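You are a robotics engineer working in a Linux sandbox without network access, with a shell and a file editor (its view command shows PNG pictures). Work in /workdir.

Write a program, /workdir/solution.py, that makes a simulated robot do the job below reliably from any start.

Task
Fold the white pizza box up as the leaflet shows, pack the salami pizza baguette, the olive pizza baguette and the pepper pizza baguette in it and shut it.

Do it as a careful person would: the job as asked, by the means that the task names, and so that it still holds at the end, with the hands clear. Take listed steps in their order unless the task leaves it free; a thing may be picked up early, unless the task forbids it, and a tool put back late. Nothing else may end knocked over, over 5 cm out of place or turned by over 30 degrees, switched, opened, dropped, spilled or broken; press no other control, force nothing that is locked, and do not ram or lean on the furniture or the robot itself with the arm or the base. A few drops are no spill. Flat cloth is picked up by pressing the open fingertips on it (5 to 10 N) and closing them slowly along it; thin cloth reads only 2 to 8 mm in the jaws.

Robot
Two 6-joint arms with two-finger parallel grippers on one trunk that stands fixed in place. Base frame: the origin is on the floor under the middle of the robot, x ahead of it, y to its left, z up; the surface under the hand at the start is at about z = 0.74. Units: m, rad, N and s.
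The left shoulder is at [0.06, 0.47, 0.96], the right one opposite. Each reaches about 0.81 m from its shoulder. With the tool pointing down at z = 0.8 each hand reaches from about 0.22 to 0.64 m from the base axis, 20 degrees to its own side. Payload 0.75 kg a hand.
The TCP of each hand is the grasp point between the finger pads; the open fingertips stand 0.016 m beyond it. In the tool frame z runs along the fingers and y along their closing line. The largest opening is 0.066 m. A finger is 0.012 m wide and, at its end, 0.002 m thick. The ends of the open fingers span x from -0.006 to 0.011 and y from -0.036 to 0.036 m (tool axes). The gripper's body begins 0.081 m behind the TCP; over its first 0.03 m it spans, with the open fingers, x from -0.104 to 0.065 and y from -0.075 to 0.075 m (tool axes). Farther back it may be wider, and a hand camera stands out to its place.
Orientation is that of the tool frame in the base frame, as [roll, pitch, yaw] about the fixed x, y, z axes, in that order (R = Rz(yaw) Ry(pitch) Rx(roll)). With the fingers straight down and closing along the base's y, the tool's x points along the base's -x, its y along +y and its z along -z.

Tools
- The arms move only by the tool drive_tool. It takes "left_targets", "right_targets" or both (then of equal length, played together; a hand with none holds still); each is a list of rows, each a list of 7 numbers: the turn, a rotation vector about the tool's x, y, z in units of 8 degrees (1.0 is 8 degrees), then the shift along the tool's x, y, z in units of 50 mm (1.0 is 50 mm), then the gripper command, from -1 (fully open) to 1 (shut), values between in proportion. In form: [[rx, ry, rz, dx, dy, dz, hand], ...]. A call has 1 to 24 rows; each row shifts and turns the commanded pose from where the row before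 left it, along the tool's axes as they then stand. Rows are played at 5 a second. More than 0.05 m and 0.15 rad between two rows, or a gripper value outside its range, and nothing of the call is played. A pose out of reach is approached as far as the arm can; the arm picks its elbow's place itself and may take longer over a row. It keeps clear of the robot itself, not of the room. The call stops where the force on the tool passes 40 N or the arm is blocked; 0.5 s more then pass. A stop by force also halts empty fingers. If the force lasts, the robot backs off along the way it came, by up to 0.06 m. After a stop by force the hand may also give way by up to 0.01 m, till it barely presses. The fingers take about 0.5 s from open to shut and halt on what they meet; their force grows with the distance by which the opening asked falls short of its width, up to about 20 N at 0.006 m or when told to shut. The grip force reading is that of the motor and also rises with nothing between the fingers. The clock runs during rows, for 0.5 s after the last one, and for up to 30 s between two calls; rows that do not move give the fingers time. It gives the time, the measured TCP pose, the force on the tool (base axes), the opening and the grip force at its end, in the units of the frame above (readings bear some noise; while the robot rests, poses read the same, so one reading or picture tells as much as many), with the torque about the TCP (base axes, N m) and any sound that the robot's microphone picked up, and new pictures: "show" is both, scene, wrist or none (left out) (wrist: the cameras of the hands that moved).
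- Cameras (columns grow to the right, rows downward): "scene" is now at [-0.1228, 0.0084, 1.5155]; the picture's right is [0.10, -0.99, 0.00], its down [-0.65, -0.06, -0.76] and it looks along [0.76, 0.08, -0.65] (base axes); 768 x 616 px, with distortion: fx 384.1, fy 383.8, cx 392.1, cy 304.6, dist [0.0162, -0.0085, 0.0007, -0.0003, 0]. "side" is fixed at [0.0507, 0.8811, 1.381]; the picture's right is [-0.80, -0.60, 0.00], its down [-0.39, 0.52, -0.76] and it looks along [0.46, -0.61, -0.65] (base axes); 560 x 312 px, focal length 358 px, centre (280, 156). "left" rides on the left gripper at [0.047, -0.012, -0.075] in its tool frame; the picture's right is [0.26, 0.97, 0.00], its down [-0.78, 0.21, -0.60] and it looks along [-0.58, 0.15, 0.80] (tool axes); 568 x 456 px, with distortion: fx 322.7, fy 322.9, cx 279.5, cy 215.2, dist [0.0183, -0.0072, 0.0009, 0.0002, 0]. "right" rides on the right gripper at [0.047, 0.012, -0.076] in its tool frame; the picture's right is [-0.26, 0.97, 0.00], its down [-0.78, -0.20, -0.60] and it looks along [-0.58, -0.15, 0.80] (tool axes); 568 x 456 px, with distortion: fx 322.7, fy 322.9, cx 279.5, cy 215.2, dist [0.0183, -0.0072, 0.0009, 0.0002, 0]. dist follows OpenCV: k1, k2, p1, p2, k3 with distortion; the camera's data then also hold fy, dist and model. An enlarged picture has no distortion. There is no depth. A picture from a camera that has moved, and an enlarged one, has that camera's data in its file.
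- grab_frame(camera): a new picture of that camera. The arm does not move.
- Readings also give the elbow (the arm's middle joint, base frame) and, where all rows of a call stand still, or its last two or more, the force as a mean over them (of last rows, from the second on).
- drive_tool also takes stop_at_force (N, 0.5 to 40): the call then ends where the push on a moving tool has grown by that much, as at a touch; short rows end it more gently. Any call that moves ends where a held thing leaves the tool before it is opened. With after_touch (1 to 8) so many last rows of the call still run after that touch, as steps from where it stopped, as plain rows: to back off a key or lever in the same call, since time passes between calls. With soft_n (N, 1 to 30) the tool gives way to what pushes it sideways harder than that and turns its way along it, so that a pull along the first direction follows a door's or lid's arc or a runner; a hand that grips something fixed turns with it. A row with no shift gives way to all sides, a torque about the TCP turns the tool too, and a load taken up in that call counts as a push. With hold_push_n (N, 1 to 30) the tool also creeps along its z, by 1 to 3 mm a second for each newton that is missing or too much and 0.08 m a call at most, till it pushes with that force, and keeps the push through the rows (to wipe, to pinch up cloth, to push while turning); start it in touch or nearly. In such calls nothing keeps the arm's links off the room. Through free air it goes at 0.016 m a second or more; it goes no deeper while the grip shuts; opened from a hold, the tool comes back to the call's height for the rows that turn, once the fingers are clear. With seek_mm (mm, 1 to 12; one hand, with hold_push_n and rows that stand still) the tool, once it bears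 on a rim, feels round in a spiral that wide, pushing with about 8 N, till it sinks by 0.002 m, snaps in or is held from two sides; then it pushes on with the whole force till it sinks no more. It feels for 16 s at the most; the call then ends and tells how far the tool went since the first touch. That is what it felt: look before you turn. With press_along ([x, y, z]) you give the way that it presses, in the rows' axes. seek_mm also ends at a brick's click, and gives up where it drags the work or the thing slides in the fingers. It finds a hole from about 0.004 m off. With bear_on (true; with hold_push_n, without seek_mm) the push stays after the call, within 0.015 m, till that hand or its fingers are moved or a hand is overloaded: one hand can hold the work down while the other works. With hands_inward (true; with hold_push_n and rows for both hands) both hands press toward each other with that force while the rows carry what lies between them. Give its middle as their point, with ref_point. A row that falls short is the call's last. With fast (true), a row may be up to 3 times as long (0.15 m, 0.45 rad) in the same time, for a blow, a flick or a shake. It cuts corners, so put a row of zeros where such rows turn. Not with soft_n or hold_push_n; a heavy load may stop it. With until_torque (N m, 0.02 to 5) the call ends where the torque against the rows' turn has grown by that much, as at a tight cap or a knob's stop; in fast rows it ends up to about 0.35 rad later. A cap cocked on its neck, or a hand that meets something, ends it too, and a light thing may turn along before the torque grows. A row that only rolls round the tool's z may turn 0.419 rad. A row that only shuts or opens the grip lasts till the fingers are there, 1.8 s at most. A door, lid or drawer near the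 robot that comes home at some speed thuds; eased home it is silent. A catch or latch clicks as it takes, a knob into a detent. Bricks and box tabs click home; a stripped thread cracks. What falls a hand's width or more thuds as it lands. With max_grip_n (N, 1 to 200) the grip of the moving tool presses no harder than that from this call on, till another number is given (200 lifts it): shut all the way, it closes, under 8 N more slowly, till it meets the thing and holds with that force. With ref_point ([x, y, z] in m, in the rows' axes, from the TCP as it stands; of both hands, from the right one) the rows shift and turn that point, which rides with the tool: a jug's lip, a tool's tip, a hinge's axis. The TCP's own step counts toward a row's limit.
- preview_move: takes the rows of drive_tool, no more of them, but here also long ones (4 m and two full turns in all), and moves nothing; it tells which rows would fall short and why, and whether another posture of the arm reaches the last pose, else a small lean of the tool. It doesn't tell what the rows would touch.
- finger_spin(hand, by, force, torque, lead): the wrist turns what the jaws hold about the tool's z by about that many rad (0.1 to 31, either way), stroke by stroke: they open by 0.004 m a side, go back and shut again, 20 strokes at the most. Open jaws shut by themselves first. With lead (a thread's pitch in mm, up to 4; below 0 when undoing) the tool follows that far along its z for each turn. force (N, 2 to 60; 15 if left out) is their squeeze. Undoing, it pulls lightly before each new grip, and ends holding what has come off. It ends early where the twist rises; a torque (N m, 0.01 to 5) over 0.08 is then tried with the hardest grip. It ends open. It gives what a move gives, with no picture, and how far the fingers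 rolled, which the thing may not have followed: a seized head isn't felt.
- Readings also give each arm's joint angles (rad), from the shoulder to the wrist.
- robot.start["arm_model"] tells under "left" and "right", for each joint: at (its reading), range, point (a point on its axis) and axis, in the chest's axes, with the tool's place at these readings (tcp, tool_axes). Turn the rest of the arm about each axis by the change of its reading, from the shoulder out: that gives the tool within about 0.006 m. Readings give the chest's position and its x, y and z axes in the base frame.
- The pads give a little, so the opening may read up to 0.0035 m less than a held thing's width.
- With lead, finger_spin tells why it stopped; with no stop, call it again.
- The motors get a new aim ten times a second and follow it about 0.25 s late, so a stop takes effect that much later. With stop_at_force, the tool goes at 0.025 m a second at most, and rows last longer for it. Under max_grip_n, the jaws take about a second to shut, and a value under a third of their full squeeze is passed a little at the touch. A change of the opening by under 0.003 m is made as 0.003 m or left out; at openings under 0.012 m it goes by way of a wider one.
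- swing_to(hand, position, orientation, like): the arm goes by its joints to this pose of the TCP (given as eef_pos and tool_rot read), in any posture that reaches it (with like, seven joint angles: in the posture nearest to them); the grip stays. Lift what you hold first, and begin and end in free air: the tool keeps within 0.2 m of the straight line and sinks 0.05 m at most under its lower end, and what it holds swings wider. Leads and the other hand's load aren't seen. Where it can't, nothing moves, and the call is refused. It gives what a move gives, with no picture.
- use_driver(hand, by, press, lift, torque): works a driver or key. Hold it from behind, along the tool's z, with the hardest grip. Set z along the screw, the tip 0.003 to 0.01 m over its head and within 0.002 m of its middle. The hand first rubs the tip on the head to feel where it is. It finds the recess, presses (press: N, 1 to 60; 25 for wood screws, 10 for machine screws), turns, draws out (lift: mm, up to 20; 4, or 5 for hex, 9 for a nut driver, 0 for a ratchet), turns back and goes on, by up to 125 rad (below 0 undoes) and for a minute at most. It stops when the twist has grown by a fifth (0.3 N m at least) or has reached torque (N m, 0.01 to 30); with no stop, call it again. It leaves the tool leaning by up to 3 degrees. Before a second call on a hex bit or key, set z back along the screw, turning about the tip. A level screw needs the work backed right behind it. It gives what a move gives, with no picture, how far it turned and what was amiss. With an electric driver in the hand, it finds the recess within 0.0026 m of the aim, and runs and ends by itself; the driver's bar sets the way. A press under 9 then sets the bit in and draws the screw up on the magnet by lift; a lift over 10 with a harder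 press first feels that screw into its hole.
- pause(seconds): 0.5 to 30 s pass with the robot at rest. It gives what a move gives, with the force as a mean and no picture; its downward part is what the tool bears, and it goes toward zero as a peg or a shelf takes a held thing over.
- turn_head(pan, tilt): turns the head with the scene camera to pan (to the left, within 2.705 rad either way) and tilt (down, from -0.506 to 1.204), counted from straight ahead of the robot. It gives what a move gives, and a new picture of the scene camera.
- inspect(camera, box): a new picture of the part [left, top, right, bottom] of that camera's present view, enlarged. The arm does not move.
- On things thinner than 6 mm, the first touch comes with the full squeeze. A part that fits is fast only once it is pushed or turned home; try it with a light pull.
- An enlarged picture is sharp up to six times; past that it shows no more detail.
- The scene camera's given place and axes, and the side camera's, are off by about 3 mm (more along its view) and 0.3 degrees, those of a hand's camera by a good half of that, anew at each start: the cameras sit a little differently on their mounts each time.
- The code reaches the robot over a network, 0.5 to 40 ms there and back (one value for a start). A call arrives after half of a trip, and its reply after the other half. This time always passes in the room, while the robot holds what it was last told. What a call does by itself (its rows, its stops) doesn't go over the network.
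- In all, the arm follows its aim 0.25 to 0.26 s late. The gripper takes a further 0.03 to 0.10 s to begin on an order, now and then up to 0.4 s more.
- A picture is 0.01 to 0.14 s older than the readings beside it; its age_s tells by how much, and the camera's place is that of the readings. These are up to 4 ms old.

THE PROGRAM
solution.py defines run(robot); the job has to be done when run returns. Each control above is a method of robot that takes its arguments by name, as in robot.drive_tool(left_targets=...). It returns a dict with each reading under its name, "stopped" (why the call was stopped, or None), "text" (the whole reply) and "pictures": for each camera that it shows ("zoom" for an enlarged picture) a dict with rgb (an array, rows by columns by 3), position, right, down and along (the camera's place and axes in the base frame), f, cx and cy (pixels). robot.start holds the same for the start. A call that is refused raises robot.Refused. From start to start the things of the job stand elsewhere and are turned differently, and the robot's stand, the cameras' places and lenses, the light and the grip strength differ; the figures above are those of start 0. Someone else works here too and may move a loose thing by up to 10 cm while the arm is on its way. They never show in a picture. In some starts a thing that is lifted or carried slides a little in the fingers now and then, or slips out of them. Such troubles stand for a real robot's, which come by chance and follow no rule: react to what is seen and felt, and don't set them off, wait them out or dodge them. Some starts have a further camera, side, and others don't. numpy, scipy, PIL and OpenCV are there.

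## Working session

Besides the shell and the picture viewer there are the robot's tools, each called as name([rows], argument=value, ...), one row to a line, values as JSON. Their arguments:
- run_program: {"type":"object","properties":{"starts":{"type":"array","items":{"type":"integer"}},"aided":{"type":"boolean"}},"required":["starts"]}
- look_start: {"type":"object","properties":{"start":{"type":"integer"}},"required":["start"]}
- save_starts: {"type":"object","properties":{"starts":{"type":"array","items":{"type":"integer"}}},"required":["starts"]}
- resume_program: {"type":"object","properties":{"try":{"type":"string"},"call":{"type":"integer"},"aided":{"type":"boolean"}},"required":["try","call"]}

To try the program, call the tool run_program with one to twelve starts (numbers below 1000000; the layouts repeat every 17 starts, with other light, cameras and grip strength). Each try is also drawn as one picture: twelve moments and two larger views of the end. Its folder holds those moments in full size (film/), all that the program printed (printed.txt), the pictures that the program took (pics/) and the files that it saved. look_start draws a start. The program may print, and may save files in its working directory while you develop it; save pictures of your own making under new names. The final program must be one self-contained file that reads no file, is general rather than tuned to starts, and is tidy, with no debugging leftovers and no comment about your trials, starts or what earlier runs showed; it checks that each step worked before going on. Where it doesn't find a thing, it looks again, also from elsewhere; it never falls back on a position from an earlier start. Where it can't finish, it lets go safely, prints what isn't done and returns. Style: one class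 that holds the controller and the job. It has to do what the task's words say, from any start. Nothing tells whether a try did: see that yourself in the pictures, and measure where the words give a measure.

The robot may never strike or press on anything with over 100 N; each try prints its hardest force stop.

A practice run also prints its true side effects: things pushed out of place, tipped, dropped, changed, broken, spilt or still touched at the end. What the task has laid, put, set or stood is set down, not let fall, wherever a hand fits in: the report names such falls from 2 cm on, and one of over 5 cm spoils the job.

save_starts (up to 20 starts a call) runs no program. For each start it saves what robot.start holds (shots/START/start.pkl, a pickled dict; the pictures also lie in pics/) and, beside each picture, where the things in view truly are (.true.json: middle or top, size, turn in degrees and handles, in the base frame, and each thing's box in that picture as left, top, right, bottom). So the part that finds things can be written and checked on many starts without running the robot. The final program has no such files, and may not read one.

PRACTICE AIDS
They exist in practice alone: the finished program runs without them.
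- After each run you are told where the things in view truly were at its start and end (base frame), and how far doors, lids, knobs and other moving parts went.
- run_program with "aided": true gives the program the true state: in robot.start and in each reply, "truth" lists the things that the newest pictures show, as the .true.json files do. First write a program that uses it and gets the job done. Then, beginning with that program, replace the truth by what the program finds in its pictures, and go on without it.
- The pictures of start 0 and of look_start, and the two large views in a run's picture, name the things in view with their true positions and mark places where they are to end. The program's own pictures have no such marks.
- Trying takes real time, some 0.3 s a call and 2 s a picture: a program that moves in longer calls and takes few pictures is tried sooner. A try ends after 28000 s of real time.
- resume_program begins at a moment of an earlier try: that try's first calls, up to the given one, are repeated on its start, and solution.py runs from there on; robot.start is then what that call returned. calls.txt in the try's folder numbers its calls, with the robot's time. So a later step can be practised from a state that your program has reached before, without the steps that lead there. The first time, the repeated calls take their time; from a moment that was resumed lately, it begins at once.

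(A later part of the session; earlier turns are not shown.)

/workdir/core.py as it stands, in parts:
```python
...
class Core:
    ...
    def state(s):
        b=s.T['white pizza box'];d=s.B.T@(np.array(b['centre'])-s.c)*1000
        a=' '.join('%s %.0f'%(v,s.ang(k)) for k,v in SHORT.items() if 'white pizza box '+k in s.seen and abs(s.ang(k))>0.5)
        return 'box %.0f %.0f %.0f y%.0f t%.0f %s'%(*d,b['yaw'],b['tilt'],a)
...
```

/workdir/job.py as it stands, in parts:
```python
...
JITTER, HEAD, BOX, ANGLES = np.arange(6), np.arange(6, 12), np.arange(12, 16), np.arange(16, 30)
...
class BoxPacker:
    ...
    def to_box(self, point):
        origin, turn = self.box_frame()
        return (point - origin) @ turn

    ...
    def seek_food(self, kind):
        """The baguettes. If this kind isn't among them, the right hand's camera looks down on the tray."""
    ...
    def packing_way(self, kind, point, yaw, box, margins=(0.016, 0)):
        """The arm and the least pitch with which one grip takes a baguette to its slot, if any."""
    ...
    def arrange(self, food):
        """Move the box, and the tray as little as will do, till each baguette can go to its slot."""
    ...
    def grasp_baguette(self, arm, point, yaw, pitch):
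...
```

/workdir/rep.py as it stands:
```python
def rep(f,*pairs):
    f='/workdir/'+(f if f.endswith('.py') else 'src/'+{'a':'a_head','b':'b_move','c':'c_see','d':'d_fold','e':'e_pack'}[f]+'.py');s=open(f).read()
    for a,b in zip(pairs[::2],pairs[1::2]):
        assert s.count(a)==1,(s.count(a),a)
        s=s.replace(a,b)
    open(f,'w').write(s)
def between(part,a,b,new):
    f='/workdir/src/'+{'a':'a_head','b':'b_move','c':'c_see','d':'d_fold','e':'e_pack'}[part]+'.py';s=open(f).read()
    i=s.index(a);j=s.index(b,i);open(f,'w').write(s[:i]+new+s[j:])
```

View /workdir/m1.png

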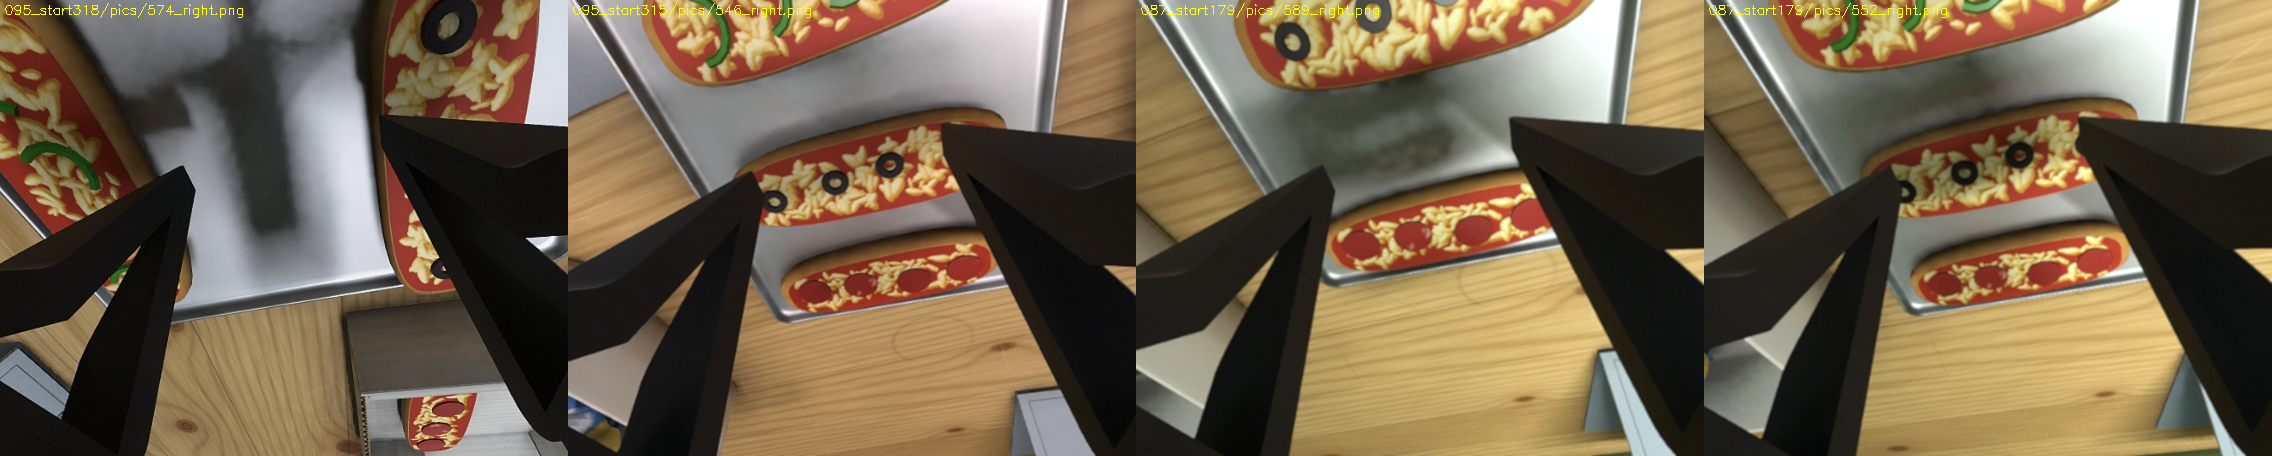

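```bash
cd /workdir; python3 - <<'E'
from rep import rep, between
between('e','        wanted = {name: at for name, at in self.seek_food(kind)','        if not way:','''        food = self.seek_food(kind)
        for _ in range(3):
            wanted = {name: at for name, at in food.items() if name not in self.placed}
            if not all(self.packing_way(name, *at, self.state[BOX]) for name, at in wanted.items()):
                self.arrange(wanted)
                food = self.seek_food(kind)
        way = self.packing_way(kind, *food[kind], self.state[BOX])
''')
rep('e','self.to_box(wanted[kind][0])','self.to_box(food[kind][0])','self.grasp_baguette(arm, *wanted[kind], pitch)','self.grasp_baguette(arm, *food[kind], pitch)',
'def sight_baguette(self, view, point, yaw):','def sight_baguette(self, view, point, yaw, least=0.2):','matches[0][0] < 0.2:','matches[0][0] < least:',
'def side_offset(self, view, point, yaw, slack):','def side_offset(self, view, point, yaw, slack, least=0.2):','(self.sight_baguette(view, point, yaw)[0] - point)','(self.sight_baguette(view, point, yaw, least)[0] - point)',
'self.side_offset(view, point, yaw, 0.012)','self.side_offset(view, point, yaw, 0.012, least=0.13)')
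E
./mk.sh; sed -n '/def pack(self/,/def is_packed/p' job.py; awk 'length>119' job.py; python3 dry2.py 2>&1 | grep -v "^   " | cut -c1-170; sed -n 255,300p src/d_fold.py
```

```text
    def pack(self, kind):
        """Take one baguette from the tray and set it down in its slot."""
        self.placed.discard(kind)
        self.look()
        food = self.seek_food(kind)
        for _ in range(3):
            wanted = {name: at for name, at in food.items() if name not in self.placed}
            if not all(self.packing_way(name, *at, self.state[BOX]) for name, at in wanted.items()):
                self.arrange(wanted)
                food = self.seek_food(kind)
        way = self.packing_way(kind, *food[kind], self.state[BOX])
        if not way:
            raise RuntimeError(f"the {kind} baguette is out of reach")
        arm, pitch = way
        slot = self.slot_grip(arm, kind, pitch, self.state[BOX])
        if len(self.placed) == 2 and np.abs(self.to_box(food[kind][0])[:2]).max() > 0.16:
            self.make_room(arm, slot)
        self.grasp_baguette(arm, *food[kind], pitch)
        height = max(LIFT, self.hand(arm)[0][2] - slot[0][2])
        for _ in range(2):
            self.follow(arm, [moved(slot, (0, 0, height))], stride=0.015)
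            self.look()
        self.arrive(arm, moved(slot, (0, 0, JUST_ABOVE)))
        self.check_load(arm)
        self.follow(arm, [slot], stride=0.005)
        self.set_jaws(arm, [0.058] * 4, max_grip_n=200)
        self.placed.add(kind)
        self.shift(arm, (0, 0, LIFT), stride=0.012)
        self.clear_view(arm, {})

    def is_packed(self, kind):
The box is folded, packed and shut.
The box is folded, packed and shut.
The box is folded, packed and shut.
The box is folded, packed and shut.
The box is folded, packed and shut.
The box is folded, packed and shut.
The box is folded, packed and shut.
The box is folded, packed and shut.
The box is folded, packed and shut.
The box is folded, packed and shut.
The box is folded, packed and shut.
The box is folded, packed and shut.
The box is folded, packed and shut.
The box is folded, packed and shut.
The box is folded, packed and shut.
The box is folded, packed and shut.
The box is folded, packed and shut.
L0 rows 3490 [432. 232.] [432. 190.] [442. 127.] [442. 170.] [427. 266.] tray r [-117.  140.] l0 l0 l26 tray r [ 117. -140.] [442. 170.] [477. 170.] 
L1 rows 3274 [402. 297.] [402. 207.] [410. 192.] [410. 192.] [378. 231.] tray r [-26.  40.] l0 l10 l26 tray r [ 26. -40.] [418. 192.] 
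L2 rows 3319 [402. 244.] [402. 190.] [410. 139.] [410. 170.] [378. 218.] tray r [-86.  80.] l26 l10 l0 tray r [ 86. -80.] [418. 170.] 
L3 rows 3366 [402. 200.] [402. 190.] [410.  65.] [410. 170.] [378.  94.] tray r [-135.   30.] l26 r18 r26 tray r [135. -30.] [418. 140.] 
L4 rows 3357 [402. 224.] [402. 190.] [410. 119.] [410. 170.] [378. 228.] tray r [-95. 110.] l0 l10 l26 tray r [  95. -110.] [418. 170.] 
L5 rows 3390 [402. 210.] [402. 190.] [410. 105.] [410. 170.] [378. 244.] tray r [-129.  140.] l0 l10 l26 tray r [ 129. -140.] [418. 170.] 
L6 rows 3414 [402. 217.] [402. 190.] [410. 112.] [410. 170.] [378. 201.] tray r [-118.   90.] l0 l10 l26 tray r [118. -90.] [418. 170.] 
L7 rows 3413 [425. 284.] [425. 194.] [435. 179.] [435. 179.] [420. 268.] tray r [-102.   90.] l0 l0 l26 tray r [102. -90.] [435. 179.] [470. 179.] 
L8 rows 3414 [402. 206.] [402. 190.] [410. 101.] [410. 170.] [378. 210.] tray r [-98. 110.] l0 l10 l26 tray r [  98. -110.] [418. 170.] 
L9 rows 3368 [402. 220.] [402. 190.] [410. 115.] [410. 170.] [378. 194.] tray r [-84.  80.] l26 l10 l0 tray r [ 84. -80.] [418. 170.] 
L10 rows 3228 [402. 334.] [402. 244.] [410. 229.] [410. 229.] [378. 258.] tray r [-31.  30.] l26 l10 l0 tray r [ 31. -30.] [418. 229.] 
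L11 rows 3348 [402. 211.] [402. 190.] [410. 106.] [410. 170.] [378. 215.] tray r [-105.  110.] l26 l10 l0 tray r [ 105. -110.] [418. 170.] 
L12 rows 3299 [402.  95.] [375.  95.] [410. -70.] [410. 170.] [378. -71.] r0 r0 r0 [418.   5.] 
L13 rows 3370 [430. 272.] [430. 190.] [440. 167.] [440. 170.] [425. 246.] tray r [-69.  80.] l0 l10 l26 tray r [ 69. -80.] [475. 170.] 
L14 rows 3170 [402. 178.] [402. 178.] [410.  13.] [410. 170.] [378.  12.] r18 r0 r26 [418.  88.] 
L15 rows 3355 [402. 265.] [402. 190.] [410. 160.] [410. 170.] [378. 249.] tray r [-127.   90.] l0 l10 l26 tray r [127. -90.] [418. 170.] 
L16 rows 3254 [402. 200.] [402. 190.] [410.  57.] [410. 170.] [378.  56.] tray r [-16.   0.] r26 r10 r26 [418. 132.] 
        squared = {f"{side} {part}": 90 for side in SIDES for part in ("side", "front ear")}
        self.expect({**front_angles(87, 115), **squared})
        self.unseen -= set(FRONT[1:])
        self.clear_view(left, {})
        if self.angle("front wall") < 75:
            raise RuntimeError("the front wall has fallen back")

    def lock_front(self):
        self.raise_front()
        self.tuck_front()

    def tuck_front(self):
        """The left hand straddles the front, squeezes the inner wall down and rocks it till the tabs click."""
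        (left, right), x = self.arms, 0.045
        pitch = next((pitch for pitch in range(0, 30, 3)
                      if self.reaches(left, vec(x, -0.108, 0.01), Rx(3) @ Ry(-pitch) @ DOWN)), 30)

        def pose(fold, lift=0.0, gap=0.004):
            point = self.on_panel("inner wall", vec(x, -0.2036, -0.0025), front_angles(90, fold))[0]
            return by_finger(1, point + (0, 0, lift), Rx(-3) @ Ry(-pitch) @ DOWN, point[1] + 0.108 + gap)

        self.approach(left, pose(105, 0.025, 0.011), pose(105, 0.06, 0.011))
        self.follow(left, [pose(105, 0, 0.011)] + [pose(fold) for fold in (110, 114, 118)], stride=0.008)
        aside = vec(-0.085, -0.125, 0.085), self.hand(right)[1], 0.006
        self.follow(right, [aside, self.backed(right, aside, 0.06)])
        self.heard = ""
        self.follow(left, [pose(fold, -0.003) for fold in steps(118, 136, 5)], may_stop=True)
        self.check_place(left, 0.018, "the fingers have landed on the front wall")
        self.wait(20)
        self.follow(left, [pose(fold, -0.004, 0.002) for fold in (*steps(136, 160, 5), 160, 160)], may_stop=True)
        self.wait(20)
        self.follow(left, [(*pose(fold, 0, 0)[:2], 0.0) for fold in (165, 170, 175, 180, 180, 180)]
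                    + [(*pose(180, lift, 0)[:2], 0.0) for lift in (0.002, 0.004, 0.006, 0.008, 0.008)],
                    may_stop=True)
        for swing in range(10, 19):
            for tool in (Rx(roll) @ Ry(-pitch) @ DOWN for roll in (-swing, 3)):
                point = by_finger(-1, vec(x, -0.108, 0.013), tool, self.width(left))[0]
                self.follow(left, [(point, tool, 0.0)] * 3, stride=0.002, may_stop=True)
            if self.heard.count("click") >= 2:
                break
        self.expect(front_angles(90, 180) if "click" in self.heard else front_angles(50, 115))
        self.follow(left, [(vec(x, -0.116, 0.018), Ry(-pitch) @ DOWN, OPEN)], stride=0.003, may_stop=True)
        self.let_go(left, OPEN, 0.07)
        self.park(left)
        self.clear_view(right, {})
```

```bash
cd /workdir; cp job.py solution.py; cp job.py job_ctx21b.py; rm -rf src_ctx21b; cp -r src src_ctx21b
```

```text
(no output)
```

run_program(starts=[317,318,323,324,325,326,331,332,333,334,335,337])

```text
start 317: the program ran to its end; ended at 1531 s after 590 calls; force stops 0; side effects: none; picture: runs/096_start317/film.png
truly, at the start (base frame, m): white pizza box middle [0.463, 0.219, 0.741], turned -2.0 degrees; salami pizza baguette middle [0.573, -0.129, 0.754], turned 90.0 degrees; white pizza box inside top [0.463, 0.221, 0.743], turned -2.0 degrees; olive pizza baguette middle [0.493, -0.123, 0.754], turned 88.0 degrees; pepper pizza baguette middle [0.413, -0.117, 0.754], turned 86.0 degrees; white pizza box left side middle [0.332, 0.224, 0.741], turned to 0.0 degrees (shut 90.0, open 0.0); white pizza box left front ear middle [0.328, 0.091, 0.741], turned to -0.0 degrees (shut 90.0, open 0.0); white pizza box front wall middle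 [0.458, 0.088, 0.741], turned to -0.0 degrees (shut 90.0, open 0.0); white pizza box wall top middle [0.458, 0.06, 0.741], turned to -0.0 degrees (shut 90.0, open 0.0); white pizza box inner wall middle [0.457, 0.033, 0.741], turned to 0.0 degrees (shut 90.0, open 0.0); white pizza box left back ear middle [0.337, 0.354, 0.741], turned to 0.0 degrees (shut 90.0, open 0.0); white pizza box back wall middle [0.468, 0.35, 0.741], turned to -0.0 degrees (shut 90.0, open 0.0); baking tray middle [0.493, -0.123, 0.746], turned 88.0 degrees; white pizza box right side middle [0.594, 0.214, 0.741], turned to 0.0 degrees (shut 90.0, open 0.0); white pizza box right front ear middle [0.589, 0.082, 0.741], turned to -0.0 degrees (shut 90.0, open 0.0); white pizza box right back ear middle [0.599, 0.345, 0.741], turned to 0.0 degrees (shut 90.0, open 0.0)
truly, at the end (base frame, m): white pizza box middle [0.416, 0.169, 0.741], turned -1.0 degrees; salami pizza baguette middle [0.477, 0.168, 0.753], turned 89.0 degrees; white pizza box inside top [0.416, 0.171, 0.743], turned -1.0 degrees; olive pizza baguette middle [0.349, 0.168, 0.753], turned 90.0 degrees; blue t-shirt middle [0.49, -0.395, 0.779], its own corners (two of the hem, then the upper outer ends) [[0.409, -0.39, 0.746], [0.485, -0.372, 0.745], [0.507, -0.493, 0.745], [0.429, -0.322, 0.747]], the middle of its top edge [0.582, -0.448, 0.746], 17% lying open; white tub middle [0.481, -0.405, 0.777], turned -90.0 degrees; green shorts middle [0.476, 0.868, 0.777], its own corners (two of the hem, then the upper outer ends) [[0.424, 0.876, 0.745], [0.429, 0.759, 0.745], [0.538, 0.745, 0.747], [0.564, 0.894, 0.747]], the middle of its top edge [0.493, 0.79, 0.745], 18% lying open; red tub middle [0.476, 0.858, 0.777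], turned -90.0 degrees; white pizza box left back ear middle [0.339, 0.273, 0.766], turned to 92.4 degrees (shut 90.0, open 0.0)
truly, parts that move: white pizza box left side turns from 90 (shut) to 0 (open) degrees: 0 at the start, 0 to 140.8 on the way, 89.4 at the end; white pizza box left front ear turns from 90 (shut) to 0 (open) degrees: -0 at the start, -10.2 to 151.2 on the way, 89.6 at the end; white pizza box front wall turns from 90 (shut) to 0 (open) degrees: -0 at the start, -0.9 to 90.6 on the way, 89.4 at the end; white pizza box wall top turns from 90 (shut) to 0 (open) degrees: -0 at the start, -0.2 to 97.2 on the way, 85.6 at the end; white pizza box inner wall turns from 90 (shut) to 0 (open) degrees: 0 at the start, 0 to 109.4 on the way, 93.5 at the end; white pizza box left back ear turns from 90 (shut) to 0 (open) degrees: 0 at the start, -10.5 to 150.5 on the way, 92.4 at the end; white pizza box back wall turns from 90 (shut) to 0 (open) degrees: -0 at the start, -0.8 to 90.6 on the way, 90.5 at the end; white pizza box right side turns from 90 (shut) to 0 (open) degrees: 0 at the start, 0 to 142.1 on the way, 89.4 at the end
The box is folded, packed and shut.

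start 318: the program ran to its end; ended at 1589 s after 617 calls; force stops 0; side effects: none; picture: runs/096_start318/film.png
truly, at the start (base frame, m): white pizza box middle [0.452, 0.033, 0.741], turned -3.0 degrees; salami pizza baguette middle [0.438, -0.314, 0.754], turned -82.0 degrees; white pizza box inside top [0.452, 0.035, 0.743], turned -3.0 degrees; olive pizza baguette middle [0.518, -0.309, 0.754], turned -84.0 degrees; pepper pizza baguette middle [0.598, -0.303, 0.754], turned -86.0 degrees; white pizza box left side middle [0.321, 0.04, 0.741], turned to 0.0 degrees (shut 90.0, open 0.0); white pizza box left back ear middle [0.328, 0.171, 0.741], turned to 0.0 degrees (shut 90.0, open 0.0); white pizza box back wall middle [0.459, 0.164, 0.741], turned to -0.0 degrees (shut 90.0, open 0.0); baking tray middle [0.518, -0.309, 0.746], turned -84.0 degrees; white pizza box left front ear middle [0.314, -0.092, 0.741], turned to -0.0 degrees (shut 90.0, open 0.0); blue t-shirt middle [0.49, -0.595, 0.779], its own corners (two of the hem, then the upper outer ends) [[0.409, -0.59, 0.746], [0.485, -0.572, 0.745], [0.506, -0.693, 0.745], [0.429, -0.522, 0.747]], the middle of its top edge [0.582, -0.648, 0.746], 17% lying open; white pizza box front wall middle [0.445, -0.098, 0.741], turned to -0.0 degrees (shut 90.0, open 0.0); white pizza box left lid wing middle [0.345, 0.3, 0.741], turned to 0.0 degrees (shut 90.0, open 0.0); white tub middle [0.481, -0.605, 0.777], turned -90.0 degrees; white pizza box wall top middle [0.443, -0.126, 0.741], turned to -0.0 degrees (shut 90.0, open 0.0); white pizza box lid middle [0.466, 0.29, 0.741], turned to 0.0 degrees (shut 90.0, open 0.0)
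truly, at the end (base frame, m): white pizza box middle [0.421, -0.003, 0.741], turned -3.0 degrees; salami pizza baguette middle [0.484, -0.004, 0.753], turned -93.0 degrees; white pizza box inside top [0.421, -0.002, 0.743], turned -3.0 degrees; olive pizza baguette middle [0.358, 0.003, 0.753], turned -92.0 degrees; pepper pizza baguette middle [0.422, -0.001, 0.753], turned -91.0 degrees; green shorts middle [0.477, 0.668, 0.777], its own corners (two of the hem, then the upper outer ends) [[0.425, 0.677, 0.745], [0.43, 0.559, 0.745], [0.538, 0.545, 0.747], [0.565, 0.695, 0.747]], the middle of its top edge [0.493, 0.59, 0.745], 18% lying open; blue t-shirt middle [0.49, -0.595, 0.779], its own corners (two of the hem, then the upper outer ends) [[0.409, -0.59, 0.746], [0.485, -0.572, 0.745], [0.506, -0.693, 0.745], [0.429, -0.522, 0.747]], the middle of its top edge [0.582, -0.648, 0.746], 17% lying open; red tub middle [0.476, 0.659, 0.777], turned -90.0 degrees; white tub middle [0.481, -0.605, 0.777], turned -90.0 degrees
truly, parts that move: white pizza box left side turns from 90 (shut) to 0 (open) degrees: 0 at the start, 0 to 141.4 on the way, 89.8 at the end; white pizza box left back ear turns from 90 (shut) to 0 (open) degrees: 0 at the start, -12 to 150.2 on the way, 90 at the end; white pizza box back wall turns from 90 (shut) to 0 (open) degrees: -0 at the start, -0.3 to 90.5 on the way, 90.5 at the end; white pizza box left front ear turns from 90 (shut) to 0 (open) degrees: -0 at the start, -11.7 to 139.7 on the way, 89.6 at the end; white pizza box front wall turns from 90 (shut) to 0 (open) degrees: -0 at the start, -1.5 to 90.6 on the way, 89.5 at the end; white pizza box left lid wing turns from 90 (shut) to 0 (open) degrees: 0 at the start,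 0 to 145.5 on the way, 87.9 at the end; white pizza box wall top turns from 90 (shut) to 0 (open) degrees: -0 at the start, -0.2 to 97.1 on the way, 94.3 at the end; white pizza box lid turns from 90 (shut) to 0 (open) degrees: 0 at the start, -2.4 to 93.1 on the way, 91.3 at the end
Trying to let go of the box: the arm was stopped: out of reach.
Trying to pack the olive baguette: the arm was stopped: stopped in row 7 (right hand): the held thing left the tool; the commanded pose is now the measured one.
The box is folded, packed and shut.

start 323: the program ran to its end; ended at 1649 s after 649 calls; force stops 0; side effects: none; picture: runs/096_start323/film.png
truly, at the start (base frame, m): white pizza box middle [0.511, 0.233, 0.741], turned 8.0 degrees; salami pizza baguette middle [0.472, -0.099, 0.754], turned -87.0 degrees; white pizza box inside top [0.51, 0.234, 0.743], turned 8.0 degrees; olive pizza baguette middle [0.552, -0.1, 0.754], turned -89.0 degrees; pepper pizza baguette middle [0.632, -0.102, 0.754], turned -91.0 degrees; white pizza box left front ear middle [0.399, 0.083, 0.741], turned to -0.0 degrees (shut 90.0, open 0.0); white pizza box left side middle [0.381, 0.215, 0.741], turned to 0.0 degrees (shut 90.0, open 0.0); white pizza box left back ear middle [0.363, 0.344, 0.741], turned to 0.0 degrees (shut 90.0, open 0.0); baking tray middle [0.552, -0.1, 0.746], turned -89.0 degrees; white pizza box inner wall middle [0.536, 0.048, 0.741], turned to 0.0 degrees (shut 90.0, open 0.0); white pizza box wall top middle [0.532, 0.075, 0.741], turned to -0.0 degrees (shut 90.0, open 0.0); white pizza box front wall middle [0.529, 0.103, 0.741], turned to -0.0 degrees (shut 90.0, open 0.0); white pizza box back wall middle [0.493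, 0.363, 0.741], turned to -0.0 degrees (shut 90.0, open 0.0); white pizza box left lid wing middle [0.355, 0.474, 0.741], turned to 0.0 degrees (shut 90.0, open 0.0); white pizza box right side middle [0.641, 0.251, 0.741], turned to 0.0 degrees (shut 90.0, open 0.0); white pizza box lid middle [0.475, 0.487, 0.741], turned to 0.0 degrees (shut 90.0, open 0.0)
truly, at the end (base frame, m): white pizza box middle [0.468, 0.166, 0.741], turned -2.0 degrees; salami pizza baguette middle [0.528, 0.161, 0.753], turned -98.0 degrees; white pizza box inside top [0.468, 0.167, 0.743], turned -2.0 degrees; olive pizza baguette middle [0.403, 0.167, 0.753], turned -84.0 degrees; pepper pizza baguette middle [0.464, 0.167, 0.753], turned -92.0 degrees; blue t-shirt middle [0.54, -0.395, 0.779], its own corners (two of the hem, then the upper outer ends) [[0.459, -0.39, 0.746], [0.535, -0.372, 0.745], [0.556, -0.493, 0.745], [0.479, -0.322, 0.747]], the middle of its top edge [0.632, -0.448, 0.746], 17% lying open; white tub middle [0.531, -0.405, 0.777], turned -90.0 degrees
truly, parts that move: white pizza box left front ear turns from 90 (shut) to 0 (open) degrees: -0 at the start, -11 to 152.1 on the way, 89.6 at the end; white pizza box left side turns from 90 (shut) to 0 (open) degrees: 0 at the start, 0 to 141.1 on the way, 89.4 at the end; white pizza box left back ear turns from 90 (shut) to 0 (open) degrees: 0 at the start, -11.3 to 150.3 on the way, 91.6 at the end; white pizza box inner wall turns from 90 (shut) to 0 (open) degrees: 0 at the start, 0 to 109.5 on the way, 88.2 at the end; white pizza box wall top turns from 90 (shut) to 0 (open) degrees: -0 at the start, -0.2 to 97.3 on the way, 91 at the end; white pizza box front wall turns from 90 (shut) to 0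 (open) degrees: -0 at the start, -0.2 to 90.6 on the way, 89.4 at the end; white pizza box back wall turns from 90 (shut) to 0 (open) degrees: -0 at the start, -0.6 to 90.5 on the way, 90.5 at the end; white pizza box left lid wing turns from 90 (shut) to 0 (open) degrees: 0 at the start, -6.5 to 144.1 on the way, 87.9 at the end
The box is folded, packed and shut.

start 324: the program ran to its end; ended at 1556 s after 624 calls; force stops 0; side effects: none; picture: runs/096_start324/film.png
truly, at the start (base frame, m): white pizza box middle [0.499, 0.318, 0.741], turned 11.0 degrees; salami pizza baguette middle [0.351, -0.031, 0.754], turned -88.0 degrees; white pizza box inside top [0.499, 0.32, 0.743], turned 11.0 degrees; olive pizza baguette middle [0.431, -0.033, 0.754], turned -90.0 degrees; pepper pizza baguette middle [0.511, -0.035, 0.754], turned -92.0 degrees; white pizza box left side middle [0.37, 0.294, 0.741], turned to 0.0 degrees (shut 90.0, open 0.0); white pizza box left back ear middle [0.346, 0.422, 0.741], turned to 0.0 degrees (shut 90.0, open 0.0); white pizza box left front ear middle [0.396, 0.164, 0.741], turned to -0.0 degrees (shut 90.0, open 0.0); white pizza box back wall middle [0.474, 0.447, 0.741], turned to -0.0 degrees (shut 90.0, open 0.0); white pizza box front wall middle [0.524, 0.189, 0.741], turned to -0.0 degrees (shut 90.0, open 0.0); white pizza box wall top middle [0.529, 0.162, 0.741], turned to -0.0 degrees (shut 90.0, open 0.0); white pizza box left lid wing middle [0.331, 0.551, 0.741], turned to 0.0 degrees (shut 90.0, open 0.0); white pizza box inner wall middle [0.535, 0.135, 0.741], turned to 0.0 degrees (shut 90.0, open 0.0); baking tray middle [0.431, -0.033, 0.746], turned -90.0 degrees;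 white pizza box right side middle [0.628, 0.343, 0.741], turned to 0.0 degrees (shut 90.0, open 0.0); white pizza box lid middle [0.451, 0.571, 0.741], turned to 0.0 degrees (shut 90.0, open 0.0)
truly, at the end (base frame, m): white pizza box middle [0.419, 0.205, 0.741], turned -1.0 degrees; salami pizza baguette middle [0.481, 0.201, 0.753], turned -93.0 degrees; white pizza box inside top [0.419, 0.207, 0.743], turned -1.0 degrees; olive pizza baguette middle [0.357, 0.205, 0.753], turned -86.0 degrees; pepper pizza baguette middle [0.418, 0.21, 0.753], turned -91.0 degrees; white pizza box left back ear middle [0.342, 0.309, 0.766], turned to 91.9 degrees (shut 90.0, open 0.0); white pizza box back wall middle [0.421, 0.311, 0.766], turned to 90.5 degrees (shut 90.0, open 0.0)
truly, parts that move: white pizza box left side turns from 90 (shut) to 0 (open) degrees: 0 at the start, 0 to 141.6 on the way, 89.4 at the end; white pizza box left back ear turns from 90 (shut) to 0 (open) degrees: 0 at the start, -12.2 to 150.9 on the way, 91.9 at the end; white pizza box left front ear turns from 90 (shut) to 0 (open) degrees: -0 at the start, -11.9 to 156.7 on the way, 89.6 at the end; white pizza box back wall turns from 90 (shut) to 0 (open) degrees: -0 at the start, -0.8 to 90.6 on the way, 90.5 at the end; white pizza box front wall turns from 90 (shut) to 0 (open) degrees: -0 at the start, -0 to 90.7 on the way, 89.4 at the end; white pizza box wall top turns from 90 (shut) to 0 (open) degrees: -0 at the start, -0.1 to 97.1 on the way, 87.8 at the end; white pizza box left lid wing turns from 90 (shut) to 0 (open) degrees: 0 at the start, -0.1 to 144.3 on the way, 87.8 at the end; white pizza box inner wall turns from 90 (shut) to 0 (open) degrees: 0 at the start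, 0 to 109 on the way, 91.3 at the end
The box is folded, packed and shut.

start 325: the program ran to its end; ended at 1666 s after 665 calls; force stops 0; side effects: none; picture: runs/096_start325/film.png
truly, at the start (base frame, m): white pizza box middle [0.461, 0.281, 0.741], turned -3.0 degrees; salami pizza baguette middle [0.536, -0.107, 0.754], turned 87.0 degrees; white pizza box inside top [0.461, 0.283, 0.743], turned -3.0 degrees; olive pizza baguette middle [0.456, -0.097, 0.754], turned 85.0 degrees; pepper pizza baguette middle [0.377, -0.086, 0.754], turned 83.0 degrees; white pizza box left side middle [0.33, 0.287, 0.741], turned to 0.0 degrees (shut 90.0, open 0.0); white pizza box left front ear middle [0.324, 0.155, 0.741], turned to -0.0 degrees (shut 90.0, open 0.0); white pizza box front wall middle [0.455, 0.15, 0.741], turned to -0.0 degrees (shut 90.0, open 0.0); white pizza box left back ear middle [0.336, 0.418, 0.741], turned to 0.0 degrees (shut 90.0, open 0.0); white pizza box back wall middle [0.467, 0.412, 0.741], turned to 0.0 degrees (shut 90.0, open 0.0); baking tray middle [0.456, -0.097, 0.746], turned 85.0 degrees; white pizza box wall top middle [0.454, 0.122, 0.741], turned to -0.0 degrees (shut 90.0, open 0.0); white pizza box inner wall middle [0.453, 0.095, 0.741], turned to 0.0 degrees (shut 90.0, open 0.0); white pizza box right side middle [0.592, 0.275, 0.741], turned to 0.0 degrees (shut 90.0, open 0.0); white pizza box right front ear middle [0.586, 0.143, 0.741], turned to -0.0 degrees (shut 90.0, open 0.0); white pizza box right back ear middle [0.598, 0.406, 0.741], turned to 0.0 degrees (shut 90.0, open 0.0)
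truly, at the end (base frame, m): white pizza box middle [0.418, 0.17, 0.741], turned -1.0 degrees; salami pizza baguette middle [0.479, 0.169, 0.753], turned 91.0 degrees; white pizza box inside top [0.418, 0.171, 0.743], turned -1.0 degrees; olive pizza baguette middle [0.352, 0.169, 0.753], turned 88.0 degrees; pepper pizza baguette middle [0.414, 0.166, 0.753], turned 89.0 degrees; blue t-shirt middle [0.49, -0.395, 0.779], its own corners (two of the hem, then the upper outer ends) [[0.409, -0.39, 0.746], [0.485, -0.372, 0.745], [0.506, -0.493, 0.745], [0.429, -0.322, 0.747]], the middle of its top edge [0.582, -0.448, 0.746], 17% lying open; white tub middle [0.481, -0.405, 0.777], turned -90.0 degrees; green shorts middle [0.477, 0.867, 0.777], its own corners (two of the hem, then the upper outer ends) [[0.425, 0.876, 0.745], [0.43, 0.759, 0.745], [0.538, 0.744, 0.747], [0.565, 0.894, 0.747]], the middle of its top edge [0.493, 0.789, 0.745], 18% lying open; red tub middle [0.476, 0.858, 0.777], turned -90.0 degrees
truly, parts that move: white pizza box left side turns from 90 (shut) to 0 (open) degrees: 0 at the start, 0 to 141.8 on the way, 89.5 at the end; white pizza box left front ear turns from 90 (shut) to 0 (open) degrees: -0 at the start, -12.5 to 150.9 on the way, 89.6 at the end; white pizza box front wall turns from 90 (shut) to 0 (open) degrees: -0 at the start, -0.4 to 90.6 on the way, 89.4 at the end; white pizza box left back ear turns from 90 (shut) to 0 (open) degrees: 0 at the start, -12.8 to 150.6 on the way, 92.6 at the end; white pizza box back wall turns from 90 (shut) to 0 (open) degrees: 0 at the start, -0.8 to 90.6 on the way, 90.6 at the end; white pizza box wall top turns from 90 (shut) to 0 (open) degrees: -0 at the start, -0.2 to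 97.1 on the way, 90.2 at the end; white pizza box inner wall turns from 90 (shut) to 0 (open) degrees: 0 at the start, 0 to 109.9 on the way, 88.9 at the end; white pizza box right side turns from 90 (shut) to 0 (open) degrees: 0 at the start, 0 to 143.2 on the way, 89.5 at the end
The box is folded, packed and shut.

start 326: the program ran to its end; ended at 1682 s after 686 calls; force stops 0; side effects: none; picture: runs/096_start326/film.png
truly, at the start (base frame, m): white pizza box middle [0.459, 0.186, 0.741], turned -13.0 degrees; salami pizza baguette middle [0.436, -0.161, 0.754], turned -95.0 degrees; white pizza box inside top [0.459, 0.187, 0.743], turned -13.0 degrees; olive pizza baguette middle [0.515, -0.174, 0.754], turned -97.0 degrees; pepper pizza baguette middle [0.594, -0.187, 0.754], turned -99.0 degrees; white pizza box left front ear middle [0.302, 0.085, 0.741], turned to -0.0 degrees (shut 90.0, open 0.0); white pizza box left side middle [0.331, 0.214, 0.741], turned to 0.0 degrees (shut 90.0, open 0.0); white pizza box front wall middle [0.43, 0.058, 0.741], turned to -0.0 degrees (shut 90.0, open 0.0); baking tray middle [0.515, -0.174, 0.746], turned -97.0 degrees; white pizza box wall top middle [0.424, 0.03, 0.741], turned to -0.0 degrees (shut 90.0, open 0.0); white pizza box inner wall middle [0.418, 0.004, 0.741], turned to 0.0 degrees (shut 90.0, open 0.0); white pizza box left back ear middle [0.36, 0.342, 0.741], turned to 0.0 degrees (shut 90.0, open 0.0); white pizza box back wall middle [0.488, 0.314, 0.741], turned to -0.0 degrees (shut 90.0, open 0.0); blue t-shirt middle [0.49, -0.445, 0.779], its own corners (two of the hem, then the upper outer ends) [[0.409, -0.44, 0.746], [0.485, -0.422, 0.745], [0.506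, -0.543, 0.745], [0.429, -0.372, 0.747]], the middle of its top edge [0.582, -0.498, 0.746], 17% lying open; white pizza box right front ear middle [0.558, 0.028, 0.741], turned to -0.0 degrees (shut 90.0, open 0.0); white pizza box right side middle [0.587, 0.157, 0.741], turned to 0.0 degrees (shut 90.0, open 0.0)
truly, at the end (base frame, m): white pizza box middle [0.424, 0.147, 0.741], turned -2.0 degrees; salami pizza baguette middle [0.486, 0.153, 0.753], turned -79.0 degrees; white pizza box inside top [0.424, 0.149, 0.743], turned -2.0 degrees; olive pizza baguette middle [0.362, 0.15, 0.753], turned -95.0 degrees; pepper pizza baguette middle [0.425, 0.146, 0.753], turned -92.0 degrees; blue t-shirt middle [0.49, -0.445, 0.779], its own corners (two of the hem, then the upper outer ends) [[0.409, -0.44, 0.746], [0.485, -0.422, 0.745], [0.506, -0.543, 0.745], [0.429, -0.372, 0.747]], the middle of its top edge [0.582, -0.498, 0.746], 17% lying open; white tub middle [0.481, -0.455, 0.777], turned -90.0 degrees; green shorts middle [0.477, 0.817, 0.777], its own corners (two of the hem, then the upper outer ends) [[0.425, 0.826, 0.745], [0.43, 0.709, 0.745], [0.538, 0.694, 0.747], [0.565, 0.844, 0.747]], the middle of its top edge [0.493, 0.739, 0.745], 18% lying open; red tub middle [0.476, 0.808, 0.777], turned -90.0 degrees
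truly, parts that move: white pizza box left front ear turns from 90 (shut) to 0 (open) degrees: -0 at the start, -11.7 to 152.1 on the way, 89.6 at the end; white pizza box left side turns from 90 (shut) to 0 (open) degrees: 0 at the start, 0 to 141.5 on the way, 89.5 at the end; white pizza box front wall turns from 90 (shut) to 0 (open) degrees: -0 at the start, -0.1 to 90.6 on the way, 89.4 at the end; white pizza box wall top turns from 90 (shut) to 0 (open) degrees: -0 at the start, -0.2 to 97.3 on the way, 87.2 at the end; white pizza box inner wall turns from 90 (shut) to 0 (open) degrees: 0 at the start, 0 to 109 on the way, 92 at the end; white pizza box left back ear turns from 90 (shut) to 0 (open) degrees: 0 at the start, -12 to 150.3 on the way, 90.4 at the end; white pizza box back wall turns from 90 (shut) to 0 (open) degrees: -0 at the start, -0.7 to 90.5 on the way, 90.5 at the end; white pizza box right front ear turns from 90 (shut) to 0 (open) degrees: -0 at the start, -16.6 to 142.8 on the way, 89.6 at the end
Trying to pack the salami baguette: the arm was stopped: stopped in row 7 (left hand): the held thing left the tool; the commanded pose is now the measured one.
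The box is folded, packed and shut.

start 331: the program ran to its end; ended at 1619 s after 665 calls; force stops 0; side effects: none; picture: runs/096_start331/film.png
truly, at the start (base frame, m): white pizza box middle [0.473, 0.233, 0.741], turned 12.0 degrees; salami pizza baguette middle [0.404, -0.127, 0.754], turned -86.0 degrees; white pizza box inside top [0.472, 0.235, 0.743], turned 12.0 degrees; olive pizza baguette middle [0.484, -0.128, 0.754], turned -88.0 degrees; pepper pizza baguette middle [0.564, -0.129, 0.754], turned -90.0 degrees; white pizza box back wall middle [0.445, 0.362, 0.741], turned to -0.0 degrees (shut 90.0, open 0.0); white pizza box left side middle [0.345, 0.206, 0.741], turned to 0.0 degrees (shut 90.0, open 0.0); white pizza box left back ear middle [0.317, 0.334, 0.741], turned to 0.0 degrees (shut 90.0, open 0.0); white pizza box right side middle [0.601, 0.261, 0.741], turned to 0.0 degrees (shut 90.0, open 0.0); white pizza box right back ear middle [0.574, 0.388, 0.741], turned to 0.0 degrees (shut 90.0, open 0.0); white pizza box front wall middle [0.5, 0.105, 0.741], turned to -0.0 degrees (shut 90.0, open 0.0); white pizza box lid middle [0.419, 0.485, 0.741], turned to 0.0 degrees (shut 90.0, open 0.0); white pizza box left front ear middle [0.372, 0.076, 0.741], turned to -0.0 degrees (shut 90.0, open 0.0); white pizza box left lid wing middle [0.3, 0.463, 0.741], turned to 0.0 degrees (shut 90.0, open 0.0); white pizza box wall top middle [0.506, 0.078, 0.741], turned to -0.0 degrees (shut 90.0, open 0.0); baking tray middle [0.484, -0.128, 0.746], turned -88.0 degrees
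truly, at the end (base frame, m): white pizza box middle [0.423, 0.167, 0.741], turned -1.0 degrees; salami pizza baguette middle [0.484, 0.163, 0.753], turned -97.0 degrees; white pizza box inside top [0.423, 0.168, 0.743], turned -1.0 degrees; olive pizza baguette middle [0.358, 0.17, 0.753], turned -86.0 degrees; pepper pizza baguette middle [0.421, 0.172, 0.753], turned -89.0 degrees; blue t-shirt middle [0.49, -0.395, 0.779], its own corners (two of the hem, then the upper outer ends) [[0.409, -0.39, 0.746], [0.485, -0.372, 0.745], [0.506, -0.493, 0.745], [0.429, -0.322, 0.747]], the middle of its top edge [0.582, -0.448, 0.746], 17% lying open; white tub middle [0.481, -0.405, 0.777], turned -90.0 degrees; green shorts middle [0.477, 0.867, 0.777], its own corners (two of the hem, then the upper outer ends) [[0.425, 0.876, 0.745], [0.43, 0.759, 0.745], [0.538, 0.744, 0.747], [0.565, 0.894, 0.747]], the middle of its top edge [0.493, 0.789, 0.745], 18% lying open; red tub middle [0.476, 0.858, 0.777], turned -90.0 degrees; white pizza box left back ear middle [0.345, 0.271, 0.766], turned to 89.8 degrees (shut 90.0, open 0.0)
truly, parts that move: white pizza box back wall turns from 90 (shut) to 0 (open) degrees: -0 at the start, -1.4 to 90.6 on the way, 90.3 at the end; white pizza box left side turns from 90 (shut) to 0 (open) degrees: 0 at the start, 0 to 141.4 on the way, 89.3 at the end; white pizza box left back ear turns from 90 (shut) to 0 (open) degrees: 0 at the start, -12 to 149.7 on the way, 89.8 at the end; white pizza box right side turns from 90 (shut) to 0 (open) degrees: 0 at the start, 0 to 143.2 on the way, 89.3 at the end; white pizza box right back ear turns from 90 (shut) to 0 (open) degrees: 0 at the start, -16.8 to 151.1 on the way, 90.5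 at the end; white pizza box front wall turns from 90 (shut) to 0 (open) degrees: -0 at the start, -1 to 90.7 on the way, 89.4 at the end; white pizza box lid turns from 90 (shut) to 0 (open) degrees: 0 at the start, -2.8 to 92.2 on the way, 90.3 at the end; white pizza box left front ear turns from 90 (shut) to 0 (open) degrees: -0 at the start, -11.7 to 153.5 on the way, 89.6 at the end
The box is folded, packed and shut.

start 332: the program ran to its end; ended at 1571 s after 627 calls; force stops 0; side effects: none; picture: runs/096_start332/film.png
truly, at the start (base frame, m): white pizza box middle [0.447, 0.224, 0.741], turned 11.0 degrees; salami pizza baguette middle [0.534, -0.117, 0.754], turned 91.0 degrees; white pizza box inside top [0.446, 0.226, 0.743], turned 11.0 degrees; olive pizza baguette middle [0.454, -0.112, 0.754], turned 89.0 degrees; pepper pizza baguette middle [0.374, -0.108, 0.754], turned 87.0 degrees; white pizza box left side middle [0.318, 0.199, 0.741], turned to 0.0 degrees (shut 90.0, open 0.0); white pizza box left front ear middle [0.344, 0.069, 0.741], turned to 0.0 degrees (shut 90.0, open 0.0); white pizza box front wall middle [0.472, 0.096, 0.741], turned to -0.0 degrees (shut 90.0, open 0.0); white pizza box wall top middle [0.478, 0.068, 0.741], turned to -0.0 degrees (shut 90.0, open 0.0); baking tray middle [0.454, -0.112, 0.746], turned 89.0 degrees; white pizza box inner wall middle [0.483, 0.042, 0.741], turned to 0.0 degrees (shut 90.0, open 0.0); white pizza box left back ear middle [0.293, 0.327, 0.741], turned to 0.0 degrees (shut 90.0, open 0.0); white pizza box back wall middle [0.421, 0.353, 0.741], turned to -0.0 degrees (shut 90.0, open 0.0); white pizza box right side middle [0.575, 0.25, 0.741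], turned to 0.0 degrees (shut 90.0, open 0.0); white pizza box right front ear middle [0.601, 0.12, 0.741], turned to -0.0 degrees (shut 90.0, open 0.0); white pizza box right back ear middle [0.549, 0.378, 0.741], turned to 0.0 degrees (shut 90.0, open 0.0)
truly, at the end (base frame, m): white pizza box middle [0.419, 0.171, 0.741], turned -2.0 degrees; salami pizza baguette middle [0.48, 0.168, 0.753], turned 89.0 degrees; white pizza box inside top [0.419, 0.173, 0.743], turned -2.0 degrees; olive pizza baguette middle [0.354, 0.172, 0.753], turned 89.0 degrees; pepper pizza baguette middle [0.418, 0.167, 0.753], turned 88.0 degrees; blue t-shirt middle [0.49, -0.395, 0.779], its own corners (two of the hem, then the upper outer ends) [[0.409, -0.39, 0.746], [0.485, -0.372, 0.745], [0.506, -0.493, 0.745], [0.429, -0.322, 0.747]], the middle of its top edge [0.582, -0.448, 0.746], 17% lying open; white tub middle [0.481, -0.405, 0.777], turned -90.0 degrees; green shorts middle [0.477, 0.867, 0.777], its own corners (two of the hem, then the upper outer ends) [[0.425, 0.876, 0.745], [0.43, 0.759, 0.745], [0.538, 0.744, 0.747], [0.565, 0.894, 0.747]], the middle of its top edge [0.493, 0.789, 0.745], 18% lying open; red tub middle [0.476, 0.858, 0.777], turned -90.0 degrees; white pizza box left back ear middle [0.344, 0.278, 0.766], turned to 90.0 degrees (shut 90.0, open 0.0)
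truly, parts that move: white pizza box left side turns from 90 (shut) to 0 (open) degrees: 0 at the start, 0 to 142 on the way, 89.3 at the end; white pizza box left front ear turns from 90 (shut) to 0 (open) degrees: 0 at the start, -12.8 to 143.7 on the way, 89.6 at the end; white pizza box front wall turns from 90 (shut) to 0 (open) degrees: -0 at the start, -0.9 to 90.6 on the way, 89.4 at the end; white pizza box wall top turns from 90 (shut) to 0 (open) degrees: -0 at the start, -0.2 to 97.3 on the way, 86.7 at the end; white pizza box inner wall turns from 90 (shut) to 0 (open) degrees: 0 at the start, 0 to 110 on the way, 92.4 at the end; white pizza box left back ear turns from 90 (shut) to 0 (open) degrees: 0 at the start, -13.1 to 150.4 on the way, 90 at the end; white pizza box back wall turns from 90 (shut) to 0 (open) degrees: -0 at the start, -0.9 to 90.5 on the way, 90.4 at the end; white pizza box right side turns from 90 (shut) to 0 (open) degrees: 0 at the start, 0 to 143.2 on the way, 89.3 at the end
The box is folded, packed and shut.

start 333: the program ran to its end; ended at 1544 s after 619 calls; force stops 0; side effects: none; picture: runs/096_start333/film.png
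truly, at the start (base frame, m): white pizza box middle [0.466, 0.331, 0.741], turned -5.0 degrees; salami pizza baguette middle [0.556, -0.006, 0.754], turned 103.0 degrees; white pizza box inside top [0.466, 0.332, 0.743], turned -5.0 degrees; olive pizza baguette middle [0.477, -0.018, 0.754], turned 101.0 degrees; pepper pizza baguette middle [0.398, -0.03, 0.754], turned 99.0 degrees; white pizza box left side middle [0.335, 0.341, 0.741], turned to 0.0 degrees (shut 90.0, open 0.0); white pizza box front wall middle [0.456, 0.2, 0.741], turned to -0.0 degrees (shut 90.0, open 0.0); white pizza box left front ear middle [0.325, 0.209, 0.741], turned to -0.0 degrees (shut 90.0, open 0.0); baking tray middle [0.477, -0.018, 0.746], turned 101.0 degrees; white pizza box wall top middle [0.453, 0.172, 0.741], turned to -0.0 degrees (shut 90.0, open 0.0); white pizza box inner wall middle [0.451, 0.145, 0.741], turned to 0.0 degrees (shut 90.0, open 0.0); white pizza box back wall middle [0.477, 0.461, 0.741], turned to -0.0 degrees (shut 90.0, open 0.0); white pizza box left back ear middle [0.346, 0.471, 0.741], turned to 0.0 degrees (shut 90.0, open 0.0); white pizza box right side middle [0.597, 0.32, 0.741], turned to 0.0 degrees (shut 90.0, open 0.0); white pizza box right front ear middle [0.586, 0.188, 0.741], turned to -0.0 degrees (shut 90.0, open 0.0); blue t-shirt middle [0.49, -0.295, 0.779], its own corners (two of the hem, then the upper outer ends) [[0.409, -0.29, 0.746], [0.485, -0.272, 0.745], [0.506, -0.393, 0.745], [0.429, -0.222, 0.747]], the middle of its top edge [0.582, -0.348, 0.746], 17% lying open
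truly, at the end (base frame, m): white pizza box middle [0.425, 0.219, 0.741], turned -1.0 degrees; salami pizza baguette middle [0.482, 0.216, 0.753], turned 91.0 degrees; white pizza box inside top [0.425, 0.221, 0.743], turned -1.0 degrees; olive pizza baguette middle [0.354, 0.216, 0.753], turned 90.0 degrees; pepper pizza baguette middle [0.422, 0.211, 0.753], turned 88.0 degrees; white pizza box left back ear middle [0.348, 0.324, 0.766], turned to 91.1 degrees (shut 90.0, open 0.0); white pizza box back wall middle [0.427, 0.325, 0.766], turned to 90.5 degrees (shut 90.0, open 0.0)
truly, parts that move: white pizza box left side turns from 90 (shut) to 0 (open) degrees: 0 at the start, 0 to 141.3 on the way, 89.4 at the end; white pizza box front wall turns from 90 (shut) to 0 (open) degrees: -0 at the start, -0.6 to 90.6 on the way, 89.4 at the end; white pizza box left front ear turns from 90 (shut) to 0 (open) degrees: -0 at the start, -11.4 to 158.9 on the way, 89.6 at the end; white pizza box wall top turns from 90 (shut) to 0 (open) degrees: -0 at the start, -0.1 to 97.5 on the way, 91.9 at the end; white pizza box inner wall turns from 90 (shut) to 0 (open) degrees: 0 at the start, 0 to 109.5 on the way, 87.2 at the end; white pizza box back wall turns from 90 (shut) to 0 (open) degrees: -0 at the start, -0.7 to 90.6 on the way, 90.5 at the end; white pizza box left back ear turns from 90 (shut) to 0 (open) degrees: 0 at the start, -11.8 to 150.8 on the way, 91.1 at the end; white pizza box right side turns from 90 (shut) to 0 (open) degrees: 0 at the start, 0 to 143.1 on the way, 89.4 at the end
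The box is folded, packed and shut.

start 334: the program ran to its end; ended at 1572 s after 613 calls; force stops 0; side effects: none; picture: runs/096_start334/film.png
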